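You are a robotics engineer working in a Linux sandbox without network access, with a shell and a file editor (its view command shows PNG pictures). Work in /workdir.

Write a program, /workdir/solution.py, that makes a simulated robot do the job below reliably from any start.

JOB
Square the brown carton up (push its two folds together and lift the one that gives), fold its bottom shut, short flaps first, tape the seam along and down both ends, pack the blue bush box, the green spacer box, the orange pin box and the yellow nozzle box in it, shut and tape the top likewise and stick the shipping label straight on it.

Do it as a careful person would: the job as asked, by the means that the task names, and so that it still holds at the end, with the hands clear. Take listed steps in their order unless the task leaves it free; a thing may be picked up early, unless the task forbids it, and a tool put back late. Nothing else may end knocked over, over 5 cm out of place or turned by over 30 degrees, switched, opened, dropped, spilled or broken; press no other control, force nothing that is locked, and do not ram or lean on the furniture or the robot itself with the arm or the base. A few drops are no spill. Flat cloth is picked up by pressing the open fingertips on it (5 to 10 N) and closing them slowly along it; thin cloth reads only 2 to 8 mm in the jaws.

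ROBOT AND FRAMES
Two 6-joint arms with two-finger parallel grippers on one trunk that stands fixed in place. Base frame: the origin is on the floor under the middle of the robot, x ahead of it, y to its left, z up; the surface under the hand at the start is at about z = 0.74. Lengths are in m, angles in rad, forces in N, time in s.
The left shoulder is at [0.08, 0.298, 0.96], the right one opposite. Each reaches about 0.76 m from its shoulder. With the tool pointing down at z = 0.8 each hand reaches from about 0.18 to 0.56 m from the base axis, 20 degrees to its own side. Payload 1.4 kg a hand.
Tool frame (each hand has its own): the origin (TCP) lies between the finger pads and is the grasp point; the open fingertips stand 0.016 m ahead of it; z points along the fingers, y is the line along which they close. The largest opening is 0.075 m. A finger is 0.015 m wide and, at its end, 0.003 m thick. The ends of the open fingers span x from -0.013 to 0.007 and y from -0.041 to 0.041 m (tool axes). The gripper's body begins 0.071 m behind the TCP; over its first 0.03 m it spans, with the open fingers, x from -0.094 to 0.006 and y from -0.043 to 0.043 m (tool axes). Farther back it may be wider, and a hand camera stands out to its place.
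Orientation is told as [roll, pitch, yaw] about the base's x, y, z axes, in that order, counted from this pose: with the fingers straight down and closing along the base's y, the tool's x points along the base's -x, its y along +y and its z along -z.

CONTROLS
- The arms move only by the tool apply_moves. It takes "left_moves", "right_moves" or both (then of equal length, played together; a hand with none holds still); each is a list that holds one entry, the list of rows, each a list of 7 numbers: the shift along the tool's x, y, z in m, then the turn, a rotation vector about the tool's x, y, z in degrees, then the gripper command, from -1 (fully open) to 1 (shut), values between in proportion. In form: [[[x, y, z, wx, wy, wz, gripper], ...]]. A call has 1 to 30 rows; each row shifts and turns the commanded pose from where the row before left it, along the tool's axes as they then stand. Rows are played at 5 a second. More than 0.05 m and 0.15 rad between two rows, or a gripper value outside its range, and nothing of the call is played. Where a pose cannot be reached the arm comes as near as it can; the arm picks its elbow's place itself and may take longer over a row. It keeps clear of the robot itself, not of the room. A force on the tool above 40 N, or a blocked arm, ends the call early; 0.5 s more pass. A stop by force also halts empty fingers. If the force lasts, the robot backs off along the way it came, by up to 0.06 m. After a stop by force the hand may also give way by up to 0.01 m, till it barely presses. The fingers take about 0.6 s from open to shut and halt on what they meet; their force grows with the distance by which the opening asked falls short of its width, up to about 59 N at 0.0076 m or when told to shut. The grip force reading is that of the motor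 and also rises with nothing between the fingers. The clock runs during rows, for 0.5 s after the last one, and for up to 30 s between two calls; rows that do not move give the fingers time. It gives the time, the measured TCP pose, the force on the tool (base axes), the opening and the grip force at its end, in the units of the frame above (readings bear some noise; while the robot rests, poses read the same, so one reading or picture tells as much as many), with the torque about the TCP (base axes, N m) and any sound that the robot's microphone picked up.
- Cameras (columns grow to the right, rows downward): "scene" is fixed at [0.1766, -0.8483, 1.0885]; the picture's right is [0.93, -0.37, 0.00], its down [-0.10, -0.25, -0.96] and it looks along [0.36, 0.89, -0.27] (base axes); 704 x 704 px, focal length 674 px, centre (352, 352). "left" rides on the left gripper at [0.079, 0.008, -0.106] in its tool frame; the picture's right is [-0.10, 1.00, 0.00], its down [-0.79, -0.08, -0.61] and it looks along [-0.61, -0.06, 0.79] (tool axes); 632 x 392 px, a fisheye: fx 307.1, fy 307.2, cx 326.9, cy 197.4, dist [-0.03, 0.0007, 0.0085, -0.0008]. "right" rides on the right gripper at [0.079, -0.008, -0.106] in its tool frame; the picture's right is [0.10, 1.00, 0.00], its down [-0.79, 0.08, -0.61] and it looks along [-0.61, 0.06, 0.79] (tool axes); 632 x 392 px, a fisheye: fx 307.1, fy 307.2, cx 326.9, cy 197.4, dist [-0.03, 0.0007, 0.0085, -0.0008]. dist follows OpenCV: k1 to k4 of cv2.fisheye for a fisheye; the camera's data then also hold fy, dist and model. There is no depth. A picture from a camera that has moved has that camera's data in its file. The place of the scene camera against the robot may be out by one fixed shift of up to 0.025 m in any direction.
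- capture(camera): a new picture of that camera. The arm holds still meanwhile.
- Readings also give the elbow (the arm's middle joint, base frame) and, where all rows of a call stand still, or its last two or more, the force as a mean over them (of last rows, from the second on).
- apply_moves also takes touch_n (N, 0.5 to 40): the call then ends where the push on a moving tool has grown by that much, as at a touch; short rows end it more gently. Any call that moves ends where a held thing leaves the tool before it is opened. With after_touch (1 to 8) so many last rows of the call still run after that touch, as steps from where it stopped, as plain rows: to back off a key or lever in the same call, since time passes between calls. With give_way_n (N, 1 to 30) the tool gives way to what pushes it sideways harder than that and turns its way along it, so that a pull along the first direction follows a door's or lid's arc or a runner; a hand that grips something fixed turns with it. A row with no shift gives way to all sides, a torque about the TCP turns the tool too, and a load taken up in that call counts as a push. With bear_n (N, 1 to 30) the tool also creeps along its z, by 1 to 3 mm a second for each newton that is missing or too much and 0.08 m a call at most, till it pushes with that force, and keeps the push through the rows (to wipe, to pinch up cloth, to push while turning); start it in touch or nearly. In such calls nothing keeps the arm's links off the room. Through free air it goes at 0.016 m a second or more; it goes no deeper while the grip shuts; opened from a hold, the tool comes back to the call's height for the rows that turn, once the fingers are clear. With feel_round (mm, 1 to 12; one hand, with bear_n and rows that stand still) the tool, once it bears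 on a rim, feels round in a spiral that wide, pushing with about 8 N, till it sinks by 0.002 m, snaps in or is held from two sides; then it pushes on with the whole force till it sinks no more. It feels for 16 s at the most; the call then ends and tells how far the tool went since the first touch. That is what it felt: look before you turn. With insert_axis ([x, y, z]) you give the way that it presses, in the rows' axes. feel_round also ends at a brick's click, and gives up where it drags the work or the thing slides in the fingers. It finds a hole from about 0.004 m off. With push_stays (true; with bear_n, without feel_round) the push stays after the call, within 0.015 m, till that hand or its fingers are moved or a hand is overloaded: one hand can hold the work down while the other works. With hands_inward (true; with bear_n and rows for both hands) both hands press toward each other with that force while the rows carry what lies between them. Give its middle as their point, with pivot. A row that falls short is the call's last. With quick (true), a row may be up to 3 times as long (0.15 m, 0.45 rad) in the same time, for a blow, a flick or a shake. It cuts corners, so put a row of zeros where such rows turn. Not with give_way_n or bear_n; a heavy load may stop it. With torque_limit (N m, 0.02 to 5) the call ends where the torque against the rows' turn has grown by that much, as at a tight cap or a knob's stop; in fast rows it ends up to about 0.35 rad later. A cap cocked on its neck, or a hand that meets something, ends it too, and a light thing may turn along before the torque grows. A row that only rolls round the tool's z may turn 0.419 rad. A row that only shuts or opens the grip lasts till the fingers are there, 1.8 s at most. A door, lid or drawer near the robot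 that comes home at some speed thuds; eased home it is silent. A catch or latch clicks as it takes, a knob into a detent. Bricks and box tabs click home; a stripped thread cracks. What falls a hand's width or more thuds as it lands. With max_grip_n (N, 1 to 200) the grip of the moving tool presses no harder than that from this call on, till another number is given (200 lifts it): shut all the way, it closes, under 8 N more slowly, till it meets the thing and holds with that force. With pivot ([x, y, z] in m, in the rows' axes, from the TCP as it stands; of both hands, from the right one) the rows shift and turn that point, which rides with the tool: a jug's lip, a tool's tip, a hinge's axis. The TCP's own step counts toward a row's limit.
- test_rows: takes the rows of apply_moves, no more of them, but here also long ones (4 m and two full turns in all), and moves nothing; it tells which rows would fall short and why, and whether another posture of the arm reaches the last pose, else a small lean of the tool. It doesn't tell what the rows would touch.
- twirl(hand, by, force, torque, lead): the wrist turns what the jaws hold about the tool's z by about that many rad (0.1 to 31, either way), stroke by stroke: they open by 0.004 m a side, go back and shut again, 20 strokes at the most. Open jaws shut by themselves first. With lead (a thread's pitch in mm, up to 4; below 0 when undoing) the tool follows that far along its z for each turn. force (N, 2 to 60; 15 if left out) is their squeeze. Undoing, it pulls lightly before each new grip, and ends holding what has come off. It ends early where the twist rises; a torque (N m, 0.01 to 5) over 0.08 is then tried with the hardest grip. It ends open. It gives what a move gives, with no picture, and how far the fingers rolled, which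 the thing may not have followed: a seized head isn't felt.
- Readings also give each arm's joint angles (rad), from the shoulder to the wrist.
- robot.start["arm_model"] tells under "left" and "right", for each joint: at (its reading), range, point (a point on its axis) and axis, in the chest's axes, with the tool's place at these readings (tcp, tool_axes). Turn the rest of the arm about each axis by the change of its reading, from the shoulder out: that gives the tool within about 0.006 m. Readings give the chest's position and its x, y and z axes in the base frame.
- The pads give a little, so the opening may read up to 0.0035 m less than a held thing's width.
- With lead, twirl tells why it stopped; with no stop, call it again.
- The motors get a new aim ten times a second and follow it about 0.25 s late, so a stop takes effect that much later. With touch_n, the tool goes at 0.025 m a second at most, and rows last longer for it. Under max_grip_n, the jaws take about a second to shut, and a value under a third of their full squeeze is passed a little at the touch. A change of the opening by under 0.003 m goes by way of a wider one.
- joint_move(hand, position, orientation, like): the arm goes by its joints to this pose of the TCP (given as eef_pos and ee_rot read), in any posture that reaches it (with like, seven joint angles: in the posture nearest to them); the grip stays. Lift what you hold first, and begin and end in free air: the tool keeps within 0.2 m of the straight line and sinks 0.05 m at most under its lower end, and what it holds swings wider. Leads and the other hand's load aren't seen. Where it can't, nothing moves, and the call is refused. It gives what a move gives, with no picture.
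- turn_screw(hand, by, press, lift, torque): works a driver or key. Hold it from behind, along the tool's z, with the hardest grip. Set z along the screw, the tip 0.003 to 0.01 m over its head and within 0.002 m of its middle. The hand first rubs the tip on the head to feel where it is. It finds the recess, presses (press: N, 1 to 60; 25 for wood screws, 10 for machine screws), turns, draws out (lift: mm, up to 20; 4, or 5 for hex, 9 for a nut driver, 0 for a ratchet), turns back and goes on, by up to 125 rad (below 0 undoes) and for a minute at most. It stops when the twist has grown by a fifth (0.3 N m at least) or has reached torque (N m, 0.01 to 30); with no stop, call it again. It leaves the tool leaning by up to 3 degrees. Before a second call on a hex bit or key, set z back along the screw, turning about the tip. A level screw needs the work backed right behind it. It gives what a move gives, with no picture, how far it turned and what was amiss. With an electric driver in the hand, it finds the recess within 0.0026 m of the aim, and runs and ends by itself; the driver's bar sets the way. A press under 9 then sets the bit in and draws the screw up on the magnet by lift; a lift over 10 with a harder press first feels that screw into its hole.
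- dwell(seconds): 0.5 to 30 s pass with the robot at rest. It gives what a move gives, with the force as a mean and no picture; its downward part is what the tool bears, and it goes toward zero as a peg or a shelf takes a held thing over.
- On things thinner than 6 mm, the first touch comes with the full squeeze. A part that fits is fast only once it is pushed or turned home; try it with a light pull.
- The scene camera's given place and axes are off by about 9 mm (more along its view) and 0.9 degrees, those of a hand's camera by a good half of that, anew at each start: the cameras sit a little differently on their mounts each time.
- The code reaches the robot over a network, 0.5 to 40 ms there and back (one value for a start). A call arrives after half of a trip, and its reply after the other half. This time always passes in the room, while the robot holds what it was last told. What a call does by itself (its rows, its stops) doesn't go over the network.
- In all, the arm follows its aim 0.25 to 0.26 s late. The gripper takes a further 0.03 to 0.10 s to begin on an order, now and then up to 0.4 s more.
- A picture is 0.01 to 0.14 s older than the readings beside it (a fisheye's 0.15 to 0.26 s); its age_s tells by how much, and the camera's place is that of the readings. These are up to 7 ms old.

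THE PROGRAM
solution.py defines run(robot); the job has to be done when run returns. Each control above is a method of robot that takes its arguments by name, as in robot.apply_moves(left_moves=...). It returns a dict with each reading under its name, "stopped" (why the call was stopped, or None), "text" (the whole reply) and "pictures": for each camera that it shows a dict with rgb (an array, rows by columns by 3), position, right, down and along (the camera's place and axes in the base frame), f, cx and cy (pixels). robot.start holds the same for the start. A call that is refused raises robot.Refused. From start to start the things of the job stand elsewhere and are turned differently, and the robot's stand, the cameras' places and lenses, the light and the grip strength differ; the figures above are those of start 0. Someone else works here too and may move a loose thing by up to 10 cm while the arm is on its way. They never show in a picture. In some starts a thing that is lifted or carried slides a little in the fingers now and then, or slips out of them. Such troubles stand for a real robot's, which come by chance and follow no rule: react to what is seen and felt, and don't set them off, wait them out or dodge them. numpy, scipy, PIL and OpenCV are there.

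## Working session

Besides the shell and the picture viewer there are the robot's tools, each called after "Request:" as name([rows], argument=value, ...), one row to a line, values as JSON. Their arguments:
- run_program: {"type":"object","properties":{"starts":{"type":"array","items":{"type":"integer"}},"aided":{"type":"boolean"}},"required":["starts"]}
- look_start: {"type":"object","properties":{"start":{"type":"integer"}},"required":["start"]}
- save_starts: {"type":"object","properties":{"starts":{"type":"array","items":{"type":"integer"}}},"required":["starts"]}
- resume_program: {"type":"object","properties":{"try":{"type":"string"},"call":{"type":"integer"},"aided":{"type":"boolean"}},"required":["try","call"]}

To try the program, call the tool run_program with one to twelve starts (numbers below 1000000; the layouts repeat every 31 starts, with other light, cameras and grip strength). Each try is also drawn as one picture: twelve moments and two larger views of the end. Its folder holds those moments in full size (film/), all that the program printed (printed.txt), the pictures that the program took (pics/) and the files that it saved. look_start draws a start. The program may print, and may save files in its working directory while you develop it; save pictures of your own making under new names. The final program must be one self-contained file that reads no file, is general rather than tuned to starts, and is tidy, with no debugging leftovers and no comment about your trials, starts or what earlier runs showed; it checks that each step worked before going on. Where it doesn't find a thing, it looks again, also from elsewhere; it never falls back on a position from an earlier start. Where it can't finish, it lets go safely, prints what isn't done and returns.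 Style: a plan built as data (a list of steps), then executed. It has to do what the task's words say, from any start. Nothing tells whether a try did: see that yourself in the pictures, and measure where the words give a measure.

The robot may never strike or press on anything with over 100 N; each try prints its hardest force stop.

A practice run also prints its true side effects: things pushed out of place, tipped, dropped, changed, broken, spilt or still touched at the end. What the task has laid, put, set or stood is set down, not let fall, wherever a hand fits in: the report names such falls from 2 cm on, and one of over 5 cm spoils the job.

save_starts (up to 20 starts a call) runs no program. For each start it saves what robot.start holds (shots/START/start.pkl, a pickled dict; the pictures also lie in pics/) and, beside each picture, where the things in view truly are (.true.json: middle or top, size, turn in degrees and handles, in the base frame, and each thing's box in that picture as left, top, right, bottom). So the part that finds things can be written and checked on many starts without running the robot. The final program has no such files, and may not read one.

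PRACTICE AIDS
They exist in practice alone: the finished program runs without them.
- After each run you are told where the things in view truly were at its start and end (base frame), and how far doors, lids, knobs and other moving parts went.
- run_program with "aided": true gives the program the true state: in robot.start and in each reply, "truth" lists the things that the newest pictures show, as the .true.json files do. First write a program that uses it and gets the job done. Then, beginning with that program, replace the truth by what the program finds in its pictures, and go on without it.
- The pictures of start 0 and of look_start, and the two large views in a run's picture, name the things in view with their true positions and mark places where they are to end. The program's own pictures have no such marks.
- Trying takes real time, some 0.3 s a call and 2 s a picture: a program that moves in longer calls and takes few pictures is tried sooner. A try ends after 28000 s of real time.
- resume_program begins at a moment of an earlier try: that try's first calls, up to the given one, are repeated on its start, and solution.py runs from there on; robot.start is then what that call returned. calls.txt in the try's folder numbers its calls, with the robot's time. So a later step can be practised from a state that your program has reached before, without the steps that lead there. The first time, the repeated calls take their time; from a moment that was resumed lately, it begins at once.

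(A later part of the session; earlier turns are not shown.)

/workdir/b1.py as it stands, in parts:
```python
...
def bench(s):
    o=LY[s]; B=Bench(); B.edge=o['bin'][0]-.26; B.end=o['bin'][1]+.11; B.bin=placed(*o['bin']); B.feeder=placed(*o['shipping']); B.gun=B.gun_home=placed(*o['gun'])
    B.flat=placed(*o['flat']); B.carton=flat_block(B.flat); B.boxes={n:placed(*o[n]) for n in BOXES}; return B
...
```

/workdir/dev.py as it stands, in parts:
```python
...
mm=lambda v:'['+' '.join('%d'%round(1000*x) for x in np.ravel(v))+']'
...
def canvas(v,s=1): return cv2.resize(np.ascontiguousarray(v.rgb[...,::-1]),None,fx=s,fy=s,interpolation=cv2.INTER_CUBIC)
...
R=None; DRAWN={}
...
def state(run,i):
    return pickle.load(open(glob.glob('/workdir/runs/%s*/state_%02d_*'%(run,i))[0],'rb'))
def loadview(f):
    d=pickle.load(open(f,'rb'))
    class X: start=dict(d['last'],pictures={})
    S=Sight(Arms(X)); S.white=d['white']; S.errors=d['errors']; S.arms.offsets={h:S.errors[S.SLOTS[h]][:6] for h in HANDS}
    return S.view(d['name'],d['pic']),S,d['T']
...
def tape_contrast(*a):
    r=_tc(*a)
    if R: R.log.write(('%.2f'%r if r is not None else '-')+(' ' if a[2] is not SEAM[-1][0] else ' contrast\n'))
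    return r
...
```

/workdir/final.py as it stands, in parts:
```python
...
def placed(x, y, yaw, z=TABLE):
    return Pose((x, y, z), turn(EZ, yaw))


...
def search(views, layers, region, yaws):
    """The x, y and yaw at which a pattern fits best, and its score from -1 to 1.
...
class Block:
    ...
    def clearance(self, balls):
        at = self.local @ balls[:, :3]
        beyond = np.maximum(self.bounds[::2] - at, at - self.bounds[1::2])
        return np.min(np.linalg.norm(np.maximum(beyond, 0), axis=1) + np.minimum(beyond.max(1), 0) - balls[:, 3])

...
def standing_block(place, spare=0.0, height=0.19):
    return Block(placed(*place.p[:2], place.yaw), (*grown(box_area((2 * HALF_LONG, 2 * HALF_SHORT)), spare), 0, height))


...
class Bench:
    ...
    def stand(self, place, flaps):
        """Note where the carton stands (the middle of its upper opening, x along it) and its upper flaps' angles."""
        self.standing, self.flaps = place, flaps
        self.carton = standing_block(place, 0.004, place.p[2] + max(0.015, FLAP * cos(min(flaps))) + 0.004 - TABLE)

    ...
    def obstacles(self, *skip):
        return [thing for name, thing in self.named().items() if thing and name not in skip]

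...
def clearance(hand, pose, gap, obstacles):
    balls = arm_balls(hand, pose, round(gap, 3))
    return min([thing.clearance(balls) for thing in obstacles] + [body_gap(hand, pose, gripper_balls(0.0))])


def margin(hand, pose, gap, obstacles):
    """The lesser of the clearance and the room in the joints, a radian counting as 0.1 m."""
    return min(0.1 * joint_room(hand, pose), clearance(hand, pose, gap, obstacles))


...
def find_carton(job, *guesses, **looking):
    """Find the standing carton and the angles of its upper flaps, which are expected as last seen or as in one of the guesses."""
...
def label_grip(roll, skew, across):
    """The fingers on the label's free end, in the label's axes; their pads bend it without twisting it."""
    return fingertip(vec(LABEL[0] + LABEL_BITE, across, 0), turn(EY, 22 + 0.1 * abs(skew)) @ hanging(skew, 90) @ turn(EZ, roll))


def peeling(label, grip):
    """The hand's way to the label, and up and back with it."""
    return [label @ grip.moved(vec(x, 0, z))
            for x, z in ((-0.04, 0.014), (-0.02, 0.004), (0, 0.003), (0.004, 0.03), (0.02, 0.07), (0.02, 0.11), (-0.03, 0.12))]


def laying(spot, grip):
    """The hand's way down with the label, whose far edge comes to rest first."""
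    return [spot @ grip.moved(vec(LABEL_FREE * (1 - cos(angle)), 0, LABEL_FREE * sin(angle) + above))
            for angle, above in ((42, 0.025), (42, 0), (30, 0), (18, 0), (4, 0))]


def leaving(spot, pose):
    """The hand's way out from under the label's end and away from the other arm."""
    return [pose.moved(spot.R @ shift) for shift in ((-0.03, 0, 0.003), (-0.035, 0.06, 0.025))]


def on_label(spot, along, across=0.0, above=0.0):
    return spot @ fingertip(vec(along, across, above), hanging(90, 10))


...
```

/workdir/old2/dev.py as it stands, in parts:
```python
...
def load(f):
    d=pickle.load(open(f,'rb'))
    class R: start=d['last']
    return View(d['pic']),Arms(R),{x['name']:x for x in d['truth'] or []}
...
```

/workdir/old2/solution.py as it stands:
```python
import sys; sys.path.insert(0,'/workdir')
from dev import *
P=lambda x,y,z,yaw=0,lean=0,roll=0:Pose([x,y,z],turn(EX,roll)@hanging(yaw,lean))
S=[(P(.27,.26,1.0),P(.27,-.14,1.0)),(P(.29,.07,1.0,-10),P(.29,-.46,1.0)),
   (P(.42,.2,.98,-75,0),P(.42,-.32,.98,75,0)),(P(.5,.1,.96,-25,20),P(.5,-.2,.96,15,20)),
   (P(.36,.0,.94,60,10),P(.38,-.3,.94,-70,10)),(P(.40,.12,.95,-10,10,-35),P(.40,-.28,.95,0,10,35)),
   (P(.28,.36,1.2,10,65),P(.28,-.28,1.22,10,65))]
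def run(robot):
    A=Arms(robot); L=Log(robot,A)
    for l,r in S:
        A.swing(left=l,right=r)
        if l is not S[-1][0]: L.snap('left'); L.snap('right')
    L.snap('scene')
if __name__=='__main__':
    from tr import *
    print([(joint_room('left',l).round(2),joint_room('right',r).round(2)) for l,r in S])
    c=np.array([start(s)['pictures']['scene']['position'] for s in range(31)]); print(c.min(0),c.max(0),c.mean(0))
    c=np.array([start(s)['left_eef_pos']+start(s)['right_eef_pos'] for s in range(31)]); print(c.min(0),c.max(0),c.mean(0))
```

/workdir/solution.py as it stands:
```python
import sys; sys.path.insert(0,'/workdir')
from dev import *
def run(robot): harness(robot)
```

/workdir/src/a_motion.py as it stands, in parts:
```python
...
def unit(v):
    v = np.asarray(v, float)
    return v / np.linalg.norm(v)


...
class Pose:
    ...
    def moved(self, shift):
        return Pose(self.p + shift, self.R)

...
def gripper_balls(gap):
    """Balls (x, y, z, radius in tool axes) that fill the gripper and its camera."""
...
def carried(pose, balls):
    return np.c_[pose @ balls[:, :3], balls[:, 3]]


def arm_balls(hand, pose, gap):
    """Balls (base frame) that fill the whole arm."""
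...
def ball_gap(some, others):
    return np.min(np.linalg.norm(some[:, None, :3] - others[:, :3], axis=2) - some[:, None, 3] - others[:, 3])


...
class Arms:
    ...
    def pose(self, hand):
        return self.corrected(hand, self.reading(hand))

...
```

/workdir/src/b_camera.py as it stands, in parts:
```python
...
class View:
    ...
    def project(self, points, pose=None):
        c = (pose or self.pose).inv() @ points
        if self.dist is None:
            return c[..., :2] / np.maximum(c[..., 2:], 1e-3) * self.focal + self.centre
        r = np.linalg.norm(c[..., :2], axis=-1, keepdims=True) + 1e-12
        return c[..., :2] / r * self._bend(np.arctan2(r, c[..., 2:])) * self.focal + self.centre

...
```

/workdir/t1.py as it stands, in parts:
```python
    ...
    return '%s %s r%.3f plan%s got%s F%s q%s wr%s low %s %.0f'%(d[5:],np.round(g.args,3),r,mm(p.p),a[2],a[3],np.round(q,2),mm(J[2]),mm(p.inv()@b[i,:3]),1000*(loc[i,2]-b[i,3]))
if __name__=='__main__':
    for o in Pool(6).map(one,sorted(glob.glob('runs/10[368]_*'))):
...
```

```bash
cd /workdir && grep -n -A12 '^def margin' src/*.py | cut -d- -f3-; grep -n -A10 '^def first_good' src/*.py | cut -d- -f3-; cat > t2.py <<'EOF'
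import sys,json,re; sys.path.insert(0,'/workdir')
from dev import *
for d in ('runs/108_start1040','runs/103_start137','runs/106_start174','runs/103_start165'):
    B=pickle.load(open(glob.glob(d+'/state_17_*')[0],'rb'))[0].bench; K=B.standing
    others, spot = B.obstacles("label", "carton"), K @ LABEL_SPOT
    ra = arm_balls("right", on_label(spot, 0.02), 0.0); o=[]
    for across, skew, roll in product((0, 0.012, -0.012), LABEL_SKEWS+(-8,8,-22), (90, -90)):
        g=label_grip(roll, skew, across - 0.0004 * skew)
        a=min(margin('left',p,LABEL_GAP,others+[standing_block(K,0,2*HALF_SHUT)]) for p in peeling(B.feeder.moved(FEEDER[5]*EZ),g))
        b=min(margin('left',p,0.,others) for p in laying(spot,g))
        c=ball_gap(arm_balls("left", leaving(spot, spot @ g)[0], 0.0), ra) - 0.012
        G=gripper_balls(0.); e=standing_block(K,0,2*HALF_SHUT).clearance(carried(laying(spot,g)[-1],G[G[:,2]<-.03]))
        if min(a,b,c)>0: o.append('%d %d %d:%s'%(roll,skew,across*1e3,mm([a,b,c,e])))
    print(d,mm(B.feeder.p),round(B.feeder.yaw),' | '.join(o))
print(HALF_SHUT,LONG,SHORT,LABEL)
EOF
python3 t2.py
```

```text
src/f_bench.py:188:def margin(hand, pose, gap, obstacles):
    """The lesser of the clearance and the room in the joints, a radian counting as 0.1 m."""
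    return min(0.1 * joint_room(hand, pose), clearance(hand, pose, gap, obstacles))
src/i_carton.py:16:def first_good(rated, enough):
    """Of (rating, choice) pairs the first that is rated well enough, else the best."""
    best = (-np.inf, None)
    for pair in rated:
        best = pair if pair[0] > best[0] else best
        if best[0] >= enough:
            break
    return best


def best_of(hand, choices, track, obstacles=(), gap=0.0, enough=0.03):
runs/108_start1040 [558 52 740] 17 -90 -15 0:[3 29 70 -10] | -90 -30 0:[14 34 70 -20] | -90 -22 0:[9 31 70 -14] | -90 -15 12:[5 30 72 -10] | -90 -30 12:[10 35 74 -15] | -90 -22 12:[11 33 73 -14] | -90 -15 -12:[2 28 69 -10] | -90 -30 -12:[13 32 69 -20] | -90 -22 -12:[8 30 69 -14]
runs/103_start137 [513 82 740] 17 -90 -30 0:[3 34 70 -20] | -90 -22 0:[7 32 70 -14] | -90 -15 12:[1 31 72 -10] | -90 -22 12:[5 33 73 -14] | -90 -30 -12:[12 33 69 -20] | -90 -22 -12:[6 31 69 -14]
runs/106_start174 [624 11 740] -6 -90 0 0:[7 20 70 3] | 90 -15 0:[8 28 70 4] | -90 -15 0:[16 29 70 -10] | 90 -8 0:[7 22 70 4] | -90 -8 0:[16 25 70 -6] | -90 8 0:[3 11 70 4] | 90 0 12:[7 17 71 3] | -90 0 12:[8 22 71 3] | -90 -15 12:[8 30 72 -10] | 90 -8 12:[13 24 71 4] | -90 -8 12:[22 27 72 -6] | -90 8 12:[3 13 71 4] | -90 0 -12:[6 19 70 3] | 90 -15 -12:[7 26 70 4] | -90 -15 -12:[21 27 69 -10] | -90 -8 -12:[13 24 69 -6] | -90 8 -12:[3 9 68 4] | 90 -22 -12:[6 34 70 3] | -90 -22 -12:[7 30 69 -14]
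runs/103_start165 [580 61 740] 1 90 0 0:[0 21 64 3] | -90 0 0:[7 19 70 3] | -90 -15 0:[3 27 70 -10] | 90 -8 0:[1 29 70 4] | -90 -8 0:[18 24 70 -6] | -90 8 0:[3 9 70 4] | 90 0 12:[11 23 71 3] | -90 0 12:[10 20 71 3] | -90 -8 12:[7 25 72 -6] | 90 8 12:[3 20 46 -1] | -90 8 12:[4 11 71 4] | -90 0 -12:[6 17 70 3] | -90 -15 -12:[10 26 69 -10] | -90 -8 -12:[14 23 69 -6] | -90 8 -12:[3 7 70 4]
0.0525 0.24 0.17 (-0.057, 0.057, -0.038, 0.038)
```

```bash
cd /workdir && grep -n 'contrast' runs/108_*/log.txt | cut -c1-200; sed -n '/== 6 /,/== 7 /p' runs/108_start1040/log.txt | grep -n 'heard\|take_gun\|stopped\|reach' | sed 's/ in\[.*rw=[0-9]*//; s/ c\[.*rw=[0-9]*//' | cut -c1-170 | head -60; sed -n '/^SEAM/,$p' src/k_tape.py
```

```text
runs/108_start1002/log.txt:323:2.19 2.15 2.05 2.04 1.98 1.87 2.02 1.99 2.04 2.02 2.07 2.12 2.14 2.07 2.03 1.96 1.77 1.69 contrast
runs/108_start1002/log.txt:689:2.16 2.16 2.15 2.14 2.12 2.14 2.16 2.17 2.14 2.17 2.14 2.18 1.84 1.87 1.57 1.55 1.50 1.44 contrast
runs/108_start1006/log.txt:327:2.14 2.10 2.11 2.09 2.10 2.10 2.03 2.05 2.03 2.08 2.11 2.10 1.87 1.95 2.08 1.89 1.73 1.65 contrast
runs/108_start1006/log.txt:667:2.11 2.09 2.11 2.09 2.13 2.07 2.03 2.07 2.04 2.09 2.05 2.05 1.67 1.91 1.42 1.53 1.44 1.40 contrast
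runs/108_start1009/log.txt:345:2.04 1.99 1.94 1.87 1.81 1.72 1.67 1.65 1.67 1.66 1.79 1.98 2.05 1.92 2.01 1.69 1.57 1.57 contrast
runs/108_start1009/log.txt:698:2.11 1.98 1.98 2.07 2.04 2.05 2.05 2.05 2.06 2.06 2.03 2.06 1.90 1.83 1.74 1.54 1.43 1.41 contrast
runs/108_start1040/log.txt:390:1.99 2.01 1.95 1.93 1.84 1.80 1.87 1.93 1.96 1.99 1.78 2.08 1.98 2.00 0.96 1.58 1.56 1.50 contrast
runs/108_start1040/log.txt:485:2.02 1.96 1.90 1.87 1.80 1.94 1.84 1.89 1.92 1.90 1.91 1.92 2.06 1.96 1.95 1.92 1.56 1.53 contrast
runs/108_start1040/log.txt:840:2.08 2.08 2.04 2.03 2.00 2.00 2.00 1.99 1.97 1.97 1.98 2.05 1.85 0.96 1.50 1.60 1.48 1.47 contrast
runs/108_start1040/log.txt:935:2.11 2.07 2.06 2.05 2.00 2.00 2.00 1.96 1.96 1.96 1.98 2.08 1.92 1.83 1.44 1.56 1.49 1.45 contrast
2:#243 t378 take_gun:86>travel:78 |r [353 -673 843] F[-1 0 1] w70.0 c[385 -210 876] t90 in[427 -135 921] y-29.0 bbf=90 fbf=90 lbf=96 rbf=90
3:#244 t378 take_gun:87>find:153 right
5:#245 t380 move_gun:211>take_gun:92 |r [375 -676 760] F[-3 4 6] w69.7 c[385 -210 876] t90 in[427 -135 921] y-29.0 bbf=90 fbf=90 lbf=96 rbf=90
6:#246 t382 move_gun:211>take_gun:93 |r [376 -678 760] F[-2 2 5] w21.8 c[385 -210 876] t90 in[427 -135 921] y-29.0 bbf=90 fbf=90 lbf=96 rbf=90
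7:#247 t383 move_gun:211>take_gun:95 |r [377 -678 769] F[0 0 -6] w21.8 c[385 -210 876] t90 in[427 -135 921] y-29.0 bbf=90 fbf=90 lbf=96 rbf=90
14:#253 t397 take_gun:86>travel:78 |r [372 -659 850] F[-2 5 1] w69.4 c[385 -210 876] t90 in[428 -134 921] y-29.0 bbf=90 fbf=90 lbf=96 rbf=90
15:#254 t398 take_gun:86>travel:78 |r [371 -663 848] F[3 -5 0] w69.4 c[385 -210 876] t90 in[428 -134 921] y-29.0 bbf=90 fbf=90 lbf=96 rbf=90
16:#255 t398 take_gun:87>find:153 right
18:#256 t399 ready_gun:223>take_gun:92 |r [374 -659 761] F[-3 3 4] w69.4 c[385 -210 876] t90 in[428 -134 921] y-29.0 bbf=90 fbf=90 lbf=96 rbf=90
19:#257 t401 ready_gun:223>take_gun:93 |r [375 -660 761] F[-3 3 2] w21.8 c[385 -210 876] t90 in[428 -134 921] y-29.0 bbf=90 fbf=90 lbf=96 rbf=90
20:#258 t402 ready_gun:223>take_gun:95 |r [377 -660 770] F[0 -1 -5] w21.8 c[385 -210 876] t90 in[428 -134 921] y-29.0 bbf=90 fbf=90 lbf=96 rbf=90
30:#267 t419 lay_strip:273>roll_tape:251 |r [565 -202 1082] F[9 -4 -3] w21.8 c[384 -209 877] t90heard: rip
34:#271 t422 lay_strip:273>roll_tape:251 |r [554 -195 1111] F[8 -4 -3] w21.8 c[377 -205 884] t90 in[416 -128 929] y-29.0 bbf=90 fbf=90 lbf=96 rbf=90heard: rip
36:#273 t424 lay_strip:273>roll_tape:251 |r [549 -194 1131] F[3 -2 -4] w21.8 c[374 -204 886] t90 in[413 -127 931] y-29.0 bbf=90 fbf=90 lbf=96 rbf=90heard: rip
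43:#279 t429 lay_strip:275>roll_tape:251 |r [513 -174 1138] F[1 0 4] w21.8 c[386 -210 876] t90 in[428 -134 921] y-29.0 bbf=90 fbf=90 lbf=96 rbf=90heard: rip
46:#282 t432 lay_strip:275>roll_tape:251 |r [493 -162 1136] F[2 -1 2] w21.8 c[386 -210 876] t90 in[428 -134 921] y-29.0 bbf=90 fbf=90 lbf=96 rbf=90heard: rip
49:#285 t435 lay_strip:275>roll_tape:251 |r [447 -137 1136] F[1 -1 1] w21.8 c[386 -210 876] t90 in[428 -134 921] y-29.0 bbf=90 fbf=90 lbf=96 rbf=90heard: rip
50:#286 t436 lay_strip:275>roll_tape:251 |r [432 -129 1136] F[3 0 4] w21.8 c[386 -210 876] t90 in[428 -134 921] y-29.0 bbf=90 fbf=90 lbf=96 rbf=90heard: rip
52:#288 t441 lay_strip:280>roll_tape:251 |r [412 -118 1135] F[2 -1 4] w21.8 c[386 -210 876] t90 in[428 -134 921] y-29.0 bbf=90 fbf=90 lbf=96 rbf=90heard: rip
53:#289 t442 lay_strip:280>roll_tape:251 |r [388 -105 1133] F[2 0 4] w21.8 c[386 -210 876] t90 in[428 -134 921] y-29.0 bbf=90 fbf=90 lbf=96 rbf=90heard: rip
54:#290 t443 lay_strip:280>roll_tape:251 |r [366 -92 1130] F[2 0 4] w21.8 c[386 -210 876] t90 in[428 -134 921] y-29.0 bbf=90 fbf=90 lbf=96 rbf=90heard: rip
56:#292 t445 lay_strip:280>roll_tape:251 |r [318 -64 1122] F[2 0 3] w21.8 c[386 -209 876] t90 in[428 -134 921] y-29.0 bbf=90 btf=2 fbf=90 lbf=96 rbf=90heard: rip
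57:#293 t446 lay_strip:280>roll_tape:251 |r [295 -52 1117] F[0 0 3] w21.8 c[386 -209 876] t90 in[428 -134 921] y-29.0 bbf=90 btf=2 fbf=90 lbf=96 rbf=90heard: rip
58:#294 t447 lay_strip:280>roll_tape:251 |r [272 -39 1111] F[1 1 2] w21.8 c[386 -209 876] t90 in[428 -134 921] y-29.0 bbf=90 btf=2 fbf=90 lbf=96 rbf=90heard: rip
59:#295 t449 lay_strip:280>roll_tape:251 |r [247 -26 1105] F[2 0 4] w21.8 c[386 -209 876] t90 in[428 -134 921] y-29.0 bbf=90 btf=2 fbf=90 lbf=96 rbf=90heard: rip
68:#304 t460 lay_strip:283>roll_tape:251 |r [188 7 1049] F[-4 3 -4] w21.8 c[386 -209 876] t90heard: rip
74:#310 t466 lay_strip:283>roll_tape:251 |r [195 6 1041] F[-7 4 -1] w21.8 c[391 -209 876] t90heard: rip
81:#317 t476 lay_strip:283>roll_tape:251 |r [251 -31 1210] F[-2 0 -4] w21.8 c[393 -210 876] t90heard: snap
110:#342 t523 take_gun:86>travel:78 |r [368 -662 848] F[3 -4 0] w70.0 c[392 -213 876] t90 in[433 -137 921] y-29.0 bbf=90 fbf=90 lbf=96 rbf=90
111:#343 t523 take_gun:87>find:153 right
113:#344 t525 ready_gun:223>take_gun:92 |r [372 -660 761] F[-1 -3 4] w70.0 c[392 -213 876] t90 in[433 -137 921] y-29.0 bbf=90 fbf=90 lbf=96 rbf=90
114:#345 t527 ready_gun:223>take_gun:93 |r [373 -660 761] F[1 -4 2] w21.8 c[392 -213 876] t90 in[433 -137 921] y-29.0 bbf=90 fbf=90 lbf=96 rbf=90
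115:#346 t528 ready_gun:223>take_gun:95 |r [374 -660 772] F[2 -6 -4] w21.8 c[392 -213 876] t90 in[433 -137 921] y-29.0 bbf=90 fbf=90 lbf=96 rbf=90
125:#355 t545 lay_strip:273>roll_tape:251 |r [572 -202 1081] F[9 -4 -3] w21.8 c[391 -213 877] t90 in[433 -137 921] y-29.0 bbf=90 fbf=90 lbf=96 rbf=90heard: rip
128:#358 t547 lay_strip:273>roll_tape:251 |r [565 -200 1096] F[2 -1 -6] w21.8 c[385 -211 881] t90 in[426 -134 926] y-29.0 bbf=90 fbf=90 lbf=96 rbf=90heard: rip
131:#361 t550 lay_strip:273>roll_tape:251 |r [559 -194 1129] F[4 -2 -6] w21.8 c[381 -209 884] t90 in[421 -132 929] y-29.0 bbf=90 fbf=90 lbf=96 rbf=90heard: rip
132:#362 t551 lay_strip:273>roll_tape:251 |r [580 -208 1134] F[-6 1 -7] w21.8 c[390 -213 876] t90 in[432 -138 921] y-29.0 bbf=90 fbf=90 lbf=96 rbf=90heard: rip
141:#370 t558 lay_strip:275>roll_tape:251 |r [501 -163 1135] F[4 0 4] w21.8 c[390 -213 876] t90 in[432 -138 921] y-29.0 bbf=90 fbf=90 lbf=96 rbf=90heard: rip
144:#373 t561 lay_strip:275>roll_tape:251 |r [454 -139 1134] F[4 0 4] w21.8 c[390 -213 876] t90 in[432 -138 921] y-29.0 bbf=90 fbf=90 lbf=96 rbf=90heard: rip
145:#374 t562 lay_strip:275>roll_tape:251 |r [440 -131 1134] F[2 -1 3] w21.8 c[390 -213 876] t90 in[432 -138 921] y-29.0 bbf=90 fbf=90 lbf=96 rbf=90heard: rip
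147:#376 t567 lay_strip:280>roll_tape:251 |r [420 -118 1134] F[3 -1 3] w21.8 c[390 -213 876] t90 in[432 -138 921] y-29.0 bbf=90 fbf=90 lbf=96 rbf=90heard: rip
148:#377 t568 lay_strip:280>roll_tape:251 |r [396 -106 1132] F[2 0 4] w21.8 c[390 -213 876] t90 in[432 -138 921] y-29.0 bbf=90 fbf=90 lbf=96 rbf=90heard: rip
150:#379 t570 lay_strip:280>roll_tape:251 |r [350 -81 1125] F[2 0 3] w21.8 c[390 -213 876] t90 in[432 -138 921] y-29.0 bbf=90 fbf=90 lbf=96 rbf=90heard: rip
151:#380 t571 lay_strip:280>roll_tape:251 |r [326 -69 1120] F[2 -1 4] w21.8 c[390 -213 876] t90 in[432 -137 921] y-29.0 bbf=90 fbf=90 lbf=96 rbf=90heard: rip
152:#381 t572 lay_strip:280>roll_tape:251 |r [301 -55 1115] F[2 -1 4] w21.8 c[390 -213 876] t90 in[432 -137 921] y-29.0 bbf=90 fbf=90 lbf=96 rbf=90heard: rip
153:#382 t574 lay_strip:280>roll_tape:251 |r [279 -43 1110] F[0 -1 1] w21.8 c[390 -213 876] t90 in[432 -137 921] y-29.0 bbf=90 fbf=90 lbf=96 rbf=90heard: rip
155:#384 t576 lay_strip:280>roll_tape:251 |r [232 -17 1097] F[2 -1 3] w21.8 c[390 -213 876] t90 in[432 -137 921] y-29.0 bbf=90 fbf=90 lbf=96 rbf=90heard: rip
163:#392 t586 lay_strip:283>roll_tape:251 |r [195 3 1048] F[-5 4 -2] w21.8 c[390 -214 876] t90heard: rip
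165:#394 t588 lay_strip:283>roll_tape:251 |r [195 1 1047] F[-6 3 -4] w21.8 c[391 -213 876] t90heard: rip
167:#396 t590 lay_strip:283>roll_tape:251 |r [198 -1 1050] F[-5 3 -6] w21.8 c[395 -215 876] t90heard: rip
169:#398 t592 lay_strip:283>roll_tape:251 |r [201 -1 1039] F[-4 2 -6] w21.8 c[396 -215 876] t90heard: rip
173:#402 t596 lay_strip:283>roll_tape:251 |r [203 -4 1020] F[-8 3 -2] w21.8 c[401 -217 876] t90heard: rip
176:#405 t602 lay_strip:283>roll_tape:251 |r [258 -36 1207] F[-1 0 -6] w21.8 c[401 -217 876] t90heard: snap
SEAM = ([(vec(u, 0, 2 * BOARD), EZ) for u in np.linspace(-0.11, 0.11, 12)]
        + [(vec(end * HALF_LONG, 0, z), end * EX) for end in (-1, 1) for z in (-0.008, -0.023, -0.038)])


class Slipped(Exception):
    """The tape gun has left the fingers."""


def gun_frame(place, lift=0.0):
    return place.moved((GUN_HEIGHT + lift) * EZ)


def bearing_gun(gun, grip, push=(0, 0, 0)):
    """What to command so that the gun stands at its pose while its roller pushes."""
    return loaded("right", gun @ grip, GUN_WEIGHT + push, gun @ ROLLER, np.cross(gun.R @ (GUN_MIDDLE - ROLLER), GUN_WEIGHT))


def gun_on(carton, along, z, tilt):
    """The gun with its roller over the seam, the handle leading toward the near end by `tilt`."""
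    R = turn(EY, -tilt) @ np.column_stack([-EZ, EX, -EY])
    return carton @ Pose(vec(along, 0, z) - R @ ROLLER, R)


def holds_gun(job):
    return 0.014 < job.arms.width("right") < 0.028


def check_gun(job):
    if not holds_gun(job):
        raise Slipped


def gun_reach(grip, *places):
    return min(joint_room("right", backed_off(gun_frame(place) @ grip, distance)) for place in places for distance in (0, 0.07))


def gun_rest(bench):
    """A place near the gun where it can be taken the way round that taping needs."""
    obstacles = bench.obstacles("gun", "handle", "table", "carton") + [standing_block(bench.work, 0.035)]

    def merit(place):
        reach = min(gun_reach(grip, place) for grip in (GUN_GRIPS[0], TAPING_GRIP))
        room = min(thing.clearance(carried(gun_frame(place), GUN_BALLS)) for thing in obstacles)
        shift, angle = bench.gun.apart(place)
        return min(reach, 0.2) + 5 * min(room, 0.03, place.p[0] - bench.edge) - 0.5 * shift - 0.03 * angle

    return max((bench.gun.moved(vec(x, y, 0)).turned(EZ, angle) for angle in range(0, 91, 10)
                for x in (0, -0.03, 0.03, -0.07, -0.12, -0.17) for y in (0, -0.04, -0.08, 0.04, 0.08)), key=merit)


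def take_gun(job, take, grip):
    """Grip and lift the gun; False where it has been moved meanwhile or does not stay in the fingers."""
    arms, bench = job.arms, job.bench
    job.travel("right", backed_off(gun_frame(bench.gun) @ take, 0.09), GUN_GAP)
    bench.gun = job.find("gun", "right", bench.gun)
    pose = gun_frame(bench.gun) @ take
    if not arms.aim("right").is_near(backed_off(pose, 0.09), 0.02, 0.15):
        return False
    bench.gun_home = bench.gun_home or bench.gun
    if not arms.go("right", backed_off(pose, 0.05), pose, speed=0.1):
        arms.play([{"right_gap": 0.0, "rows": 5}], max_grip_n=200)
    if holds_gun(job):
        arms.go("right", *(bearing_gun(pose.moved(z * EZ) @ grip.inv(), grip) for z in (0, 0.012)), speed=0.08)
    if not holds_gun(job):
        arms.play([{"right_gap": GUN_GAP, "rows": 3}, {"right": backed_off(pose, 0.07)}])
        return False
    bench.gun_taken, bench.gun, job.loads["right"] = (bench.gun, grip), None, carried(grip.inv(), GUN_BALLS)
    return True


def find_fallen_gun(job):
    """How the gun has come to rest on the table, looked for from one place after the other."""
    bench, views = job.bench, []
    layers = [(colour, 0.05, weight, grown((0, 0, 0, 0), 0.04)) for colour, weight in (("tape", 1), ("red", 1), ("white", -1))]
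    for target, place in GUN_LOOKOUTS:
        job.travel("right", watching("right", vec(*target, TABLE), vec(*place))[0], OPENING)
        views += job.sight.look("right", "scene")
        for some in (views, views[-2:-1]):
            x, y, _ = search(some, layers, (bench.edge + 0.04, bench.edge + 0.45, bench.roll.p[1] + 0.08, -0.1), [0])[0]
            shapes = [fallen_gun_shape(x, y, yaw, *pitch) for yaw in range(0, 360, 30) for pitch in ((), (15,))]
            for shape in shapes:
                job.sight.fit(views[-2:], [shape], (30, 15, 6, 3))
            best = max(shapes, key=lambda shape: shape.agreement * shape.agreeing)
            if best.agreement > 0.5:
                return fallen_gun(*best.values)
    raise Failed("the tape gun is not to be seen")


def reaching(points, gap, obstacles):
    """Poses that put the right fingertips on the points, each as upright as the arm and the obstacles allow."""
    ways = list(product((20, 30, 40, 50, 60), (0, 20, -20, 40, -40)))
    return [first_good(((margin("right", pose, gap, obstacles), pose) for pose in
                        (fingertip(point, hanging(bearing("right", point) + aside, lean)) for lean, aside in ways)), 0.012)[1]
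            for point in points]


def tip_gun(job, gun):
    """Push over a gun that stands on its roll, so that it lies hub up."""
    start, = reaching([gun @ (HUB + 0.055 * EZ) + 0.035 * EZ], 0.0, job.bench.obstacles())
    job.travel("right", start, 0.0)
    job.arms.go("right", start.moved(-0.085 * gun.R[:, 2]), start.moved(0.05 * EZ), speed=0.06)


def drag_gun(job, gun):
    """Pinch the knob of the hub and draw the lying gun to the free part of the table."""
    arms, knob = job.arms, gun @ (HUB + 0.026 * EZ)
    free = vec(max(0.44, job.bench.edge + 0.13), -0.47, knob[2])
    start, end = reaching([knob, free], 0.045, job.bench.obstacles("gun", "handle"))
    job.travel("right", start.moved(0.04 * EZ), 0.045)
    met = arms.bear("right", start, -4 * EZ)
    end = end.moved(met.p - start.p)
    arms.play([{"right_gap": 0.0, "rows": 5}, *({"right": loaded("right", met.toward(end, share), -4 * EZ)} for share in (0.3, 0.6, 1))],
              speed=0.06, max_grip_n=15)
    arms.play([{"right_gap": 0.045, "rows": 3}, {"right": arms.pose("right").moved(0.06 * EZ)}])


def recover_gun(job):
    """Bring a gun that has slipped out to lie flat with its handle in reach."""
    for attempt in range(6):
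        gun = find_fallen_gun(job)
        job.bench.gun = gun @ Pose(-GUN_HEIGHT * EZ)
        if gun.R[2, 2] < 0.5:
            tip_gun(job, gun)
        elif np.linalg.norm((gun.p - shoulder("right"))[:2]) > 0.58 and attempt < 5:
            drag_gun(job, gun)
        else:
            return
    raise Failed("the tape gun cannot be laid flat again")


def lay_gun(job, place, grip):
    """Carry the gun to its place, lower it and let go; one that has slipped out is recovered."""
    arms, bench, pose = job.arms, job.bench, gun_frame(place) @ grip
    moves = (partial(job.travel, "right", bearing_gun(gun_frame(place, 0.04), grip)),
             partial(arms.go, "right", bearing_gun(gun_frame(place, 0.015), grip), speed=0.1),
             partial(arms.go, "right", bearing_gun(gun_frame(place), grip), pose, touch_n=12))
    for move in moves:
        if holds_gun(job):
            move()
    job.loads["right"] = None
    if holds_gun(job):
        arms.play([{"right_gap": GUN_GAP, "rows": 4}, {"right": backed_off(pose, 0.09)}], speed=0.1)
        bench.gun = place
    else:
        arms.play([{"right_gap": OPENING, "rows": 4}])
        recover_gun(job)


def gun_stage(bench, goal):
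    """How to take the gun, how it then sits, and the place on the way to the goal up to which that grip reaches."""
    obstacles = bench.obstacles("gun", "handle", "table")
    stops = {share: bench.gun.toward(goal, share[1]).moved((share[0] - share[1]) * (goal.p - bench.gun.p))
             for share in product((1, 0.7, 0.4), (1, 0.75, 0.5, 0.25, 0))}
    stops = {share: stop for share, stop in stops.items()
             if share == (1, 1) or min(thing.clearance(carried(gun_frame(stop), GUN_BALLS)) for thing in obstacles) > 0.01}

    def lack(place, grip):
        poses = [backed_off(gun_frame(place) @ grip, distance) for distance in (0, 0.07)]
        return max(6 * max(0.3 - joint_room("right", pose), 0) + 200 * max(0.012 - clearance("right", pose, GUN_GAP, obstacles), 0)
                   for pose in poses)

    def stages():
        for number, grip in enumerate(GUN_GRIPS):
            gain, stop = first_good(((sum(share) - lack(stop, grip), stop) for share, stop in stops.items()), 2)
            takes = ((grip.turned(EX, roll).turned(EZ, skew), np.hypot(skew, 1.5 * roll)) for skew, roll in GUN_TWISTS)
            ease, take = first_good(((-twist / 100 - lack(bench.gun, take), take) for take, twist in takes), 0)
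            yield gain + ease - 0.01 * number, (take, grip, stop)

    return first_good(stages(), 1.9)[1]


def move_gun(job, goal):
    """Bring the lying gun to a place, in stages where no one grip reaches all the way."""
    bench = job.bench
    for attempt in range(8):
        if bench.gun.is_near(goal, *vec(0.016, 0.15) * (1 + attempt / 7)):
            return
        take, grip, stop = gun_stage(bench, goal)
        if take_gun(job, take, grip):
            lay_gun(job, stop, grip)
            bench.gun = job.find("gun", "right", bench.gun)
    raise Failed("the tape gun cannot be brought to its place")


def ready_gun(job):
    """Take the gun the way round that taping needs; returns where it lay."""
    bench = job.bench
    for _ in range(5):
        if joint_room("right", gun_frame(bench.gun) @ TAPING_GRIP) < 0.05:
            move_gun(job, gun_rest(bench))
        if take_gun(job, TAPING_GRIP, TAPING_GRIP):
            return bench.gun_taken[0]
    raise Failed("the tape gun cannot be taken")


def return_gun(job):
    move_gun(job, job.bench.gun_home)


def seen_grip(job, grip):
    """How the gun truly sits in the fingers."""
    def slid(v):
        return Pose(R=turn(EY, v[2])) @ grip.inv() @ Pose((v[0], 0, v[1]))

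    corners = np.vstack([gun_corners(), FREE_TAPE])
    parts = [(colour, faces + [(-4, -3, -2, -1)] * (colour == "tape")) for colour, faces in GUN_PARTS]
    shape = Shape(lambda v: slid(v) @ corners, parts, (0, 0, 0), (0.01, 0.001, 6), "right")
    job.sight.fit(job.sight.look("left", "scene"), [shape], (30, 15, 6, 3))
    return slid(shape.values).inv() if shape.agreement > 0.4 else grip


def roll_tape(job, way, grip, allowances):
    """Lead the roller along its way. For each push, `allowances` keeps what makes up for the arm's give
    across that push and for where the card was met along it. Card that is felt early shifts the rest of the way."""
    arms, carton, early = job.arms, job.bench.standing, np.zeros(3)
    for along, z, tilt, ahead, up in way:
        gun, push = gun_on(carton, along, z, tilt).moved(early), carton.R @ vec(ahead, 0, up)
        shift = allowances.get((ahead, up), allowances[0, 0])
        trouble = arms.go("right", bearing_gun(gun.moved(shift), grip, push), speed=0.06)
        check_gun(job)
        miss = gun @ ROLLER - arms.pose("right") @ grip.inv() @ ROLLER
        if trouble and np.linalg.norm(miss) > 0.05:
            raise Failed("the tape gun was held up")
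        inward = np.outer(push, push) / max(push @ push, 1)
        shift = (np.eye(3) - inward) @ (shift + 0.7 * miss) + inward @ (allowances[0, 0] - miss)
        allowances[ahead, up] = np.clip(shift, -0.025, 0.025)
        if ahead == FEELING and miss @ push > 0:
            early = -inward @ miss


def lay_strip(job):
    """Tape up the far end, along the seam and down the near end, while the left hand keeps the carton down.

    Returns how the gun sits in the fingers."""
    arms, carton = job.arms, job.bench.standing
    ready = bearing_gun(gun_on(carton, *UP_FAR_END[0][:3]), TAPING_GRIP)
    for pose in (bearing_gun(gun_frame(GUN_STAGING, 0.03), TAPING_GRIP), ready.turned(EZ, -10, shoulder("right")), ready):
        job.travel("right", pose)
        check_gun(job)
    grip, allowances = seen_grip(job, TAPING_GRIP), {(0, 0): np.zeros(3)}
    roll_tape(job, UP_FAR_END, grip, allowances)
    grip = seen_grip(job, grip)
    roll_tape(job, FAR_HALF, grip, allowances)
    hold = carton @ fingertip(vec(0.03, 0.055, 2 * BOARD), hanging(-45, 37))
    aside = hold.moved(carton.R @ vec(-0.04, 0.12, 0.04))
    arms.play([{"left": straddle(carton)}, {"left": straddle(carton).ahead(-0.03)},
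               {"left": straddle(carton, 0.02, 0.14).ahead(-0.03), "left_gap": 0.0}, {"left": aside}], speed=0.12)
    roll_tape(job, NEAR_HALF, grip, allowances)
    arms.go("left", hold.moved(0.03 * EZ), speed=0.12)
    arms.bear("left", hold, -15 * EZ)
    roll_tape(job, DOWN_NEAR_END + TEAR_OFF, grip, allowances)
    arms.go("left", hold, hold.moved(0.03 * EZ), aside, speed=0.12)
    return grip


def tape_contrast(views, carton, point, outward):
    """How many times as strongly coloured the seam is there as the card beside it; None where it is not seen."""
    row = carton @ (point + np.outer((-0.05, -0.04, 0.04, 0.05, -0.012, -0.004, 0.004, 0.012), EY))
    for view in sorted(views, key=lambda v: -unit(v.pose.p - row[0]) @ carton.R @ outward):
        pixels = view.project(row)
        clear = sample(view.hidden | ~view.mask("card"), pixels, 1) == 0
        colour = sample(view.saturation * view.value, pixels)
        if unit(view.pose.p - row[0]) @ carton.R @ outward > 0.15 and clear[:4].sum() > 1 and clear[4:].sum() > 1:
            return np.median(colour[4:][clear[4:]]) / max(np.median(colour[:4][clear[:4]]), 0.01)
    return None


def is_taped(job):
    """Look at the seam and both ends, from further places as long as a stretch is hidden."""
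    bench, views = job.bench, []
    for left, right in (((-0.17, 0.06, 0.09), (0.22, -0.15, 0.06)), ((-0.12, 0.12, 0.15), (0.14, -0.13, 0.14))):
        for h, place in zip(HANDS, (left, right)):
            target = bench.standing @ vec(-0.05 * SIDE[h], 0, 0)
            job.travel(h, watching(h, target, bench.standing @ place)[0], OPENING)
        views += job.sight.look(*HANDS, "scene")
        find_carton(job, SHUT, SPRUNG[-1], views=views)
        contrasts = [tape_contrast(views, bench.standing, *spot) for spot in SEAM]
        if None not in contrasts:
            break
    seen = [contrast for contrast in contrasts if contrast is not None]
    return min(bench.flaps[1::2]) > 75 and len(seen) > 0.7 * len(SEAM) and min(seen) > 1.15


def tape_seam(job):
    """Lay a strip, and a further one where the gun slips out or the strip does not cover the seam."""
    for _ in range(5):
        astride, place, grip = job.arms.aim("left"), ready_gun(job), TAPING_GRIP
        with suppress(Slipped):
            grip = lay_strip(job)
        lay_gun(job, place, grip)
        move_gun(job, place)
        if astride.apart(job.arms.aim("left"))[0] < 0.001 and is_held_shut(job):
            continue
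        if is_taped(job):
            return
        fold_flaps(job)
    raise Failed("the tape does not cover the seam")
```

```bash
cd /workdir && cat > t2.py <<'EOF'
import sys,json,re; sys.path.insert(0,'/workdir')
from dev import *
d='runs/108_start1040'; L=open(d+'/log.txt').read().split('\n'); ims=[]
for n,st in ((390,7),(840,15)):
    blk=L[n-12:n]; calls=[int(m[1]) for l in blk for m in [re.match(r'#(\d+) .*is_taped:\d+ (left|right|scene)',l)] if m]
    f=[l for l in blk if 'fit card' in l][-1]; m=re.search(r'\[(\d+) (-?\d+)\] \[(-?\d+)',f)
    K=placed(int(m[1])/1e3,int(m[2])/1e3,int(m[3]),state('108_start1040',st)[0].bench.standing.p[2])
    V=[loadview(d+'/v%03d.pkl'%c)[0] for c in calls]; print(calls)
    for v in V:
        print(v.name,'%.2f'%(unit(v.pose.p-K@SEAM[13][0])@K.R@-EX),[tape_contrast([v],K,*s) for s in SEAM[12:15]])
        if v.name=='right': continue
        im=canvas(v,4)
        for p,o in SEAM[12:15]:
            for uv in v.project(K@(p+np.outer((-0.05, -0.04, 0.04, 0.05, -0.012, -0.004, 0.004, 0.012), EY))): cv2.circle(im,tuple(int(x) for x in (uv+.5)*4),2,(0,255,0),-1)
        c=(v.project(K@SEAM[13][0])*4); ims.append(cv2.getRectSubPix(im,(800,500),tuple(map(float,c))))
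cv2.imwrite('m.png',np.vstack([np.hstack(ims[i:i+2]) for i in range(0,len(ims),2)]))
EOF
python3 t2.py
```

```text
[327, 328, 329]
left 0.68 [np.float32(2.0425582), np.float32(1.6168652), np.float32(0.97159004)]
right -0.79 [None, None, None]
scene -0.22 [None, None, None]
[715, 716, 717]
left 0.68 [np.float32(0.98126954), np.float32(0.9931433), np.float32(1.5576737)]
right -0.80 [None, None, None]
scene -0.22 [None, None, None]
```

View /workdir/m.png

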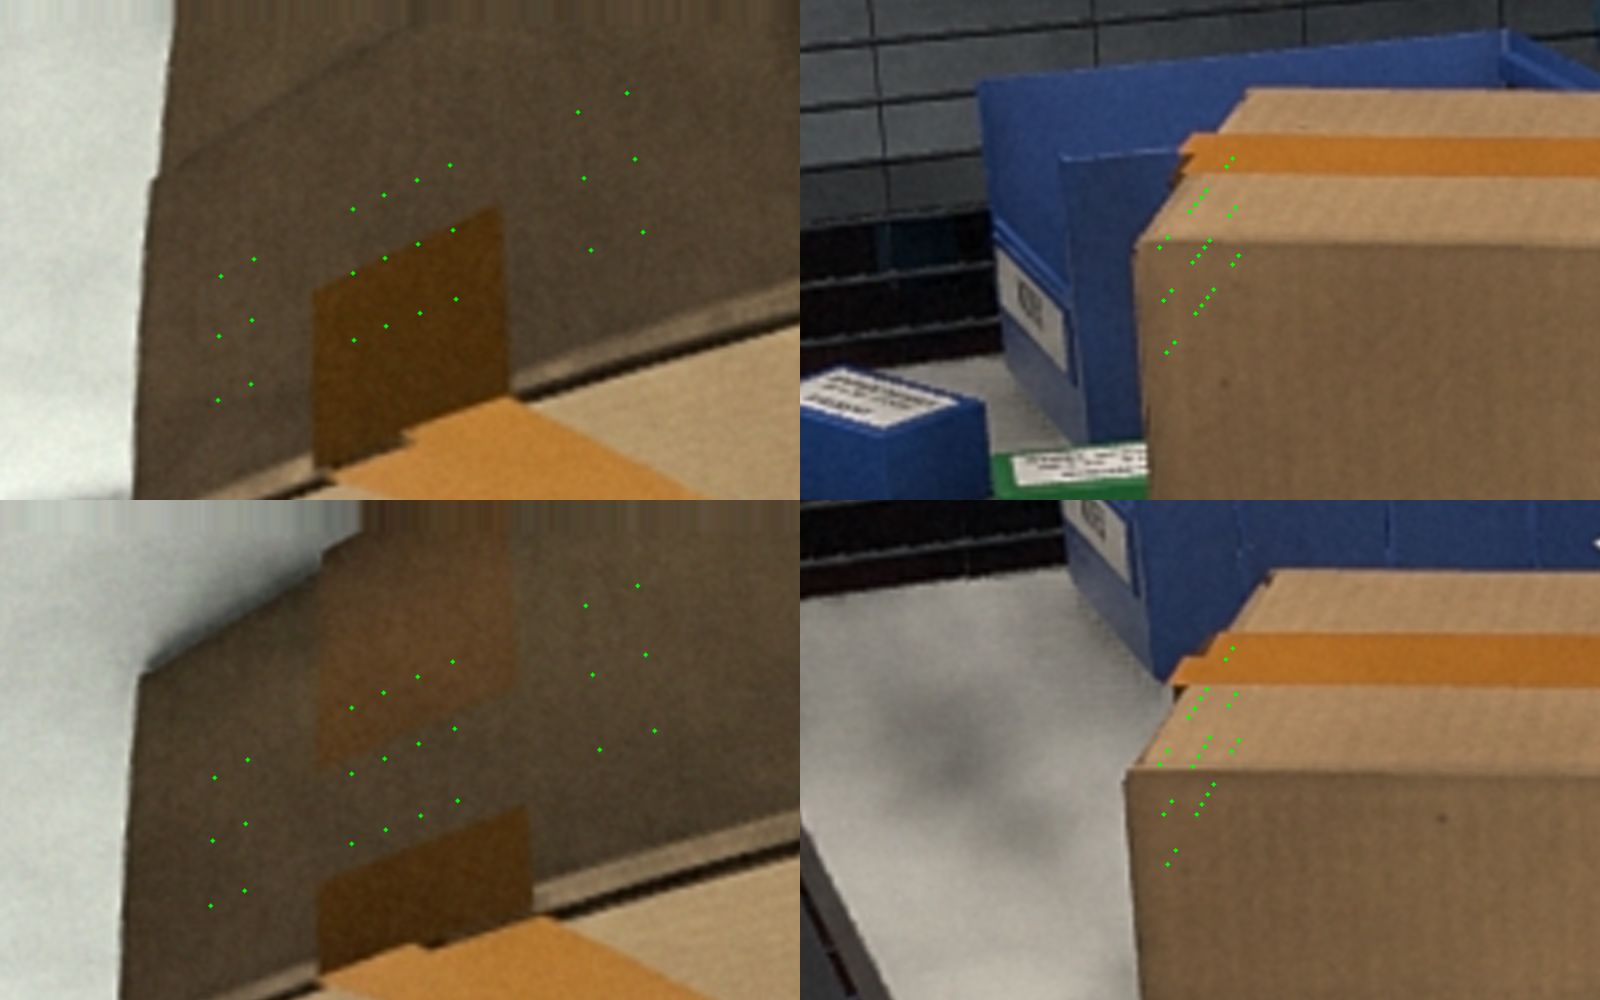

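```bash
cd /workdir && sed -n '1,/^SEAM/p' src/k_tape.py; cat > te.py <<'EOF'
import sys,json,re; sys.path.insert(0,'/workdir')
from dev import *
from multiprocessing import Pool
END=int(sys.argv[1])
def one(d):
    L=open(d+'/log.txt').read().split('\n'); ims=[]; st=0
    for n,l in enumerate(L):
        if l.startswith('=='): st=int(l.split()[1])
        if not l.endswith('contrast'): continue
        blk=L[n-12:n]; calls=[int(m[1]) for l in blk for m in [re.match(r'#(\d+) .*is_taped:\d+ (left|right|scene)',l)] if m][-3:]
        try:
            f=[l for l in blk if 'fit card' in l][-1]; m=re.search(r'\[(\d+) (-?\d+)\] \[(-?\d+)',f)
            job=pickle.load(open(glob.glob(d+'/state_%02d_*'%st)[0],'rb'))[0]
        except Exception: continue
        K=placed(int(m[1])/1e3,int(m[2])/1e3,int(m[3]),job.bench.standing.p[2])
        X=[loadview(d+'/v%03d.pkl'%c) for c in calls]; V=[x[0] for x in X]; job.sight=X[-1][1]; job.bench.stand(K,SHUT)
        try: find_carton(job,SHUT,views=V); K=job.bench.standing
        except Exception: pass
        v=V[0] if END<0 else V[1]
        y,z=np.meshgrid(np.arange(.045,-.045,-.0007),np.arange(.015,-.11,-.0007)); G=K@np.dstack([np.full_like(y,END*HALF_LONG),y,z])
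        im=cv2.remap(np.ascontiguousarray(v.rgb[...,::-1]),v.project(G).astype(np.float32),None,cv2.INTER_CUBIC).astype(float)
        im=np.clip(im/np.median(im[40:140,:15],axis=(0,1))*(110,130,150),0,255).astype(np.uint8)
        for k in range(11): cv2.line(im,(0,int((.015+k*.01)/.0007)),(10 if k%5==0 else 4,int((.015+k*.01)/.0007)),(0,255,0))
        cv2.putText(im,d.split('start')[1]+('B' if st==6 else 'T'),(14,172),0,.5,(255,255,255)); ims.append(im)
    return ims
if __name__=='__main__':
    I=sum(Pool(6).map(one,sorted(sum([glob.glob('runs/%s_*'%r) for r in sys.argv[2:]],[]))),[])
    I+=[I[0]*0]*(-len(I)%14); cv2.imwrite('m.png',np.vstack([np.hstack(I[i:i+14]) for i in range(0,len(I),14)]))
EOF
python3 te.py -1 103 106 108
```

```text
GUN_GRIPS = [Pose((along, 0, -0.008), hanging(yaw, lean)) for along, yaw, lean in (
    (0.035, 0, 30), (0.035, 0, 45), (0.035, 0, 10), (0, 0, 47), (-0.035, 0, 47), (0, 180, 12), (-0.035, 180, 28), (0.04, 180, -11))]
TAPING_GRIP = GUN_GRIPS[-1]
# Skew and roll with which the handle can be met; the closing fingers turn it into line.
GUN_TWISTS = sorted(product((0, -20, 20, -38, 38), (0, -15, 15, -28, 28)), key=lambda twist: np.hypot(twist[0], 1.5 * twist[1]))
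GUN_WEIGHT, GUN_MIDDLE = 5.0 * EZ, vec(0.1, 0.01, 0)
GUN_GAP = 0.07
# The gun is carried level as far as here, so that it does not swing out over the far part of the table.
GUN_STAGING = placed(0.5, -0.5, 150)
# What to look at, and from where, for a gun that has slipped out.
GUN_LOOKOUTS = (((0.58, -0.38), (0.4, -0.48, 1.02)), ((0.42, -0.48), (0.3, -0.5, 1.0)), ((0.6, -0.25), (0.5, -0.48, 0.98)))
GUN_BALLS = np.vstack([chain((-0.045, 0, 0, 0.016), (0.06, 0, 0, 0.016), 5),
                       [(*(HUB + turn(EZ, a) @ vec(0.033, 0, 0)), 0.026) for a in range(0, 360, 45)],
                       *(chain((0.185, 0, z, 0.013), (*ROLLER[:2], z, 0.013), 3) for z in (-0.013, 0.013))])
ROLLER_RADIUS = 0.012
FREE_TAPE = ((0.225, -0.039, -0.024), (0.225, -0.039, 0.024), (0.179, 0.05, 0.024), (0.179, 0.05, -0.024))
FEELING = 2.5
END, TOP = HALF_LONG + ROLLER_RADIUS, 2 * BOARD + ROLLER_RADIUS

# The roller's way: along the seam, height, the gun's tilt, and its push along the seam and upward.
UP_FAR_END = ((END + 0.03, 0.03, 10, 0, 0), (END + 0.025, -0.041, 3, 0, 0), (END + 0.008, -0.041, 3, 0, 0),
              *((END, z, 3, -5, 0) for z in (-0.041, -0.041, -0.036, -0.025, -0.014, -0.003, 0.007)),
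              (END + 0.005, 0.011, 3, 0, 0), (END, TOP + 0.015, 10, 0, 0))
FAR_HALF = ((0.119, TOP + 0.012, 15, 0, 0), *((u, TOP, 15, 0, -7) for u in (0.116, 0.112, *np.linspace(0.104, 0.03, 6))))
NEAR_HALF = tuple((u, TOP, tilt, 0, -7) for u, tilt in np.linspace((0.015, 17), (-0.115, 45), 9))
DOWN_NEAR_END = ((-0.125, TOP + 0.012, 48, 0, 0), (-END - 0.028, TOP + 0.004, 52, 0, 0), (-END - 0.028, -0.014, 55, 0, 0),
                 (-END - 0.016, -0.016, 55, 0, 0), (-END, -0.016, 55, FEELING, 0),
                 *(dab for z in (-0.016, -0.011, -0.022, -0.031, -0.04) for dab in
                   ((-END - 0.005, z, 55, 0, 0), (-END, z, 55, 5, 0))))
TEAR_OFF = ((-END - 0.02, -0.05, 50, 0, 0), (-END - 0.05, -0.01, 20, 0, 0), (-END - 0.03, 0.09, 20, 0, 0))
SEAM = ([(vec(u, 0, 2 * BOARD), EZ) for u in np.linspace(-0.11, 0.11, 12)]
```

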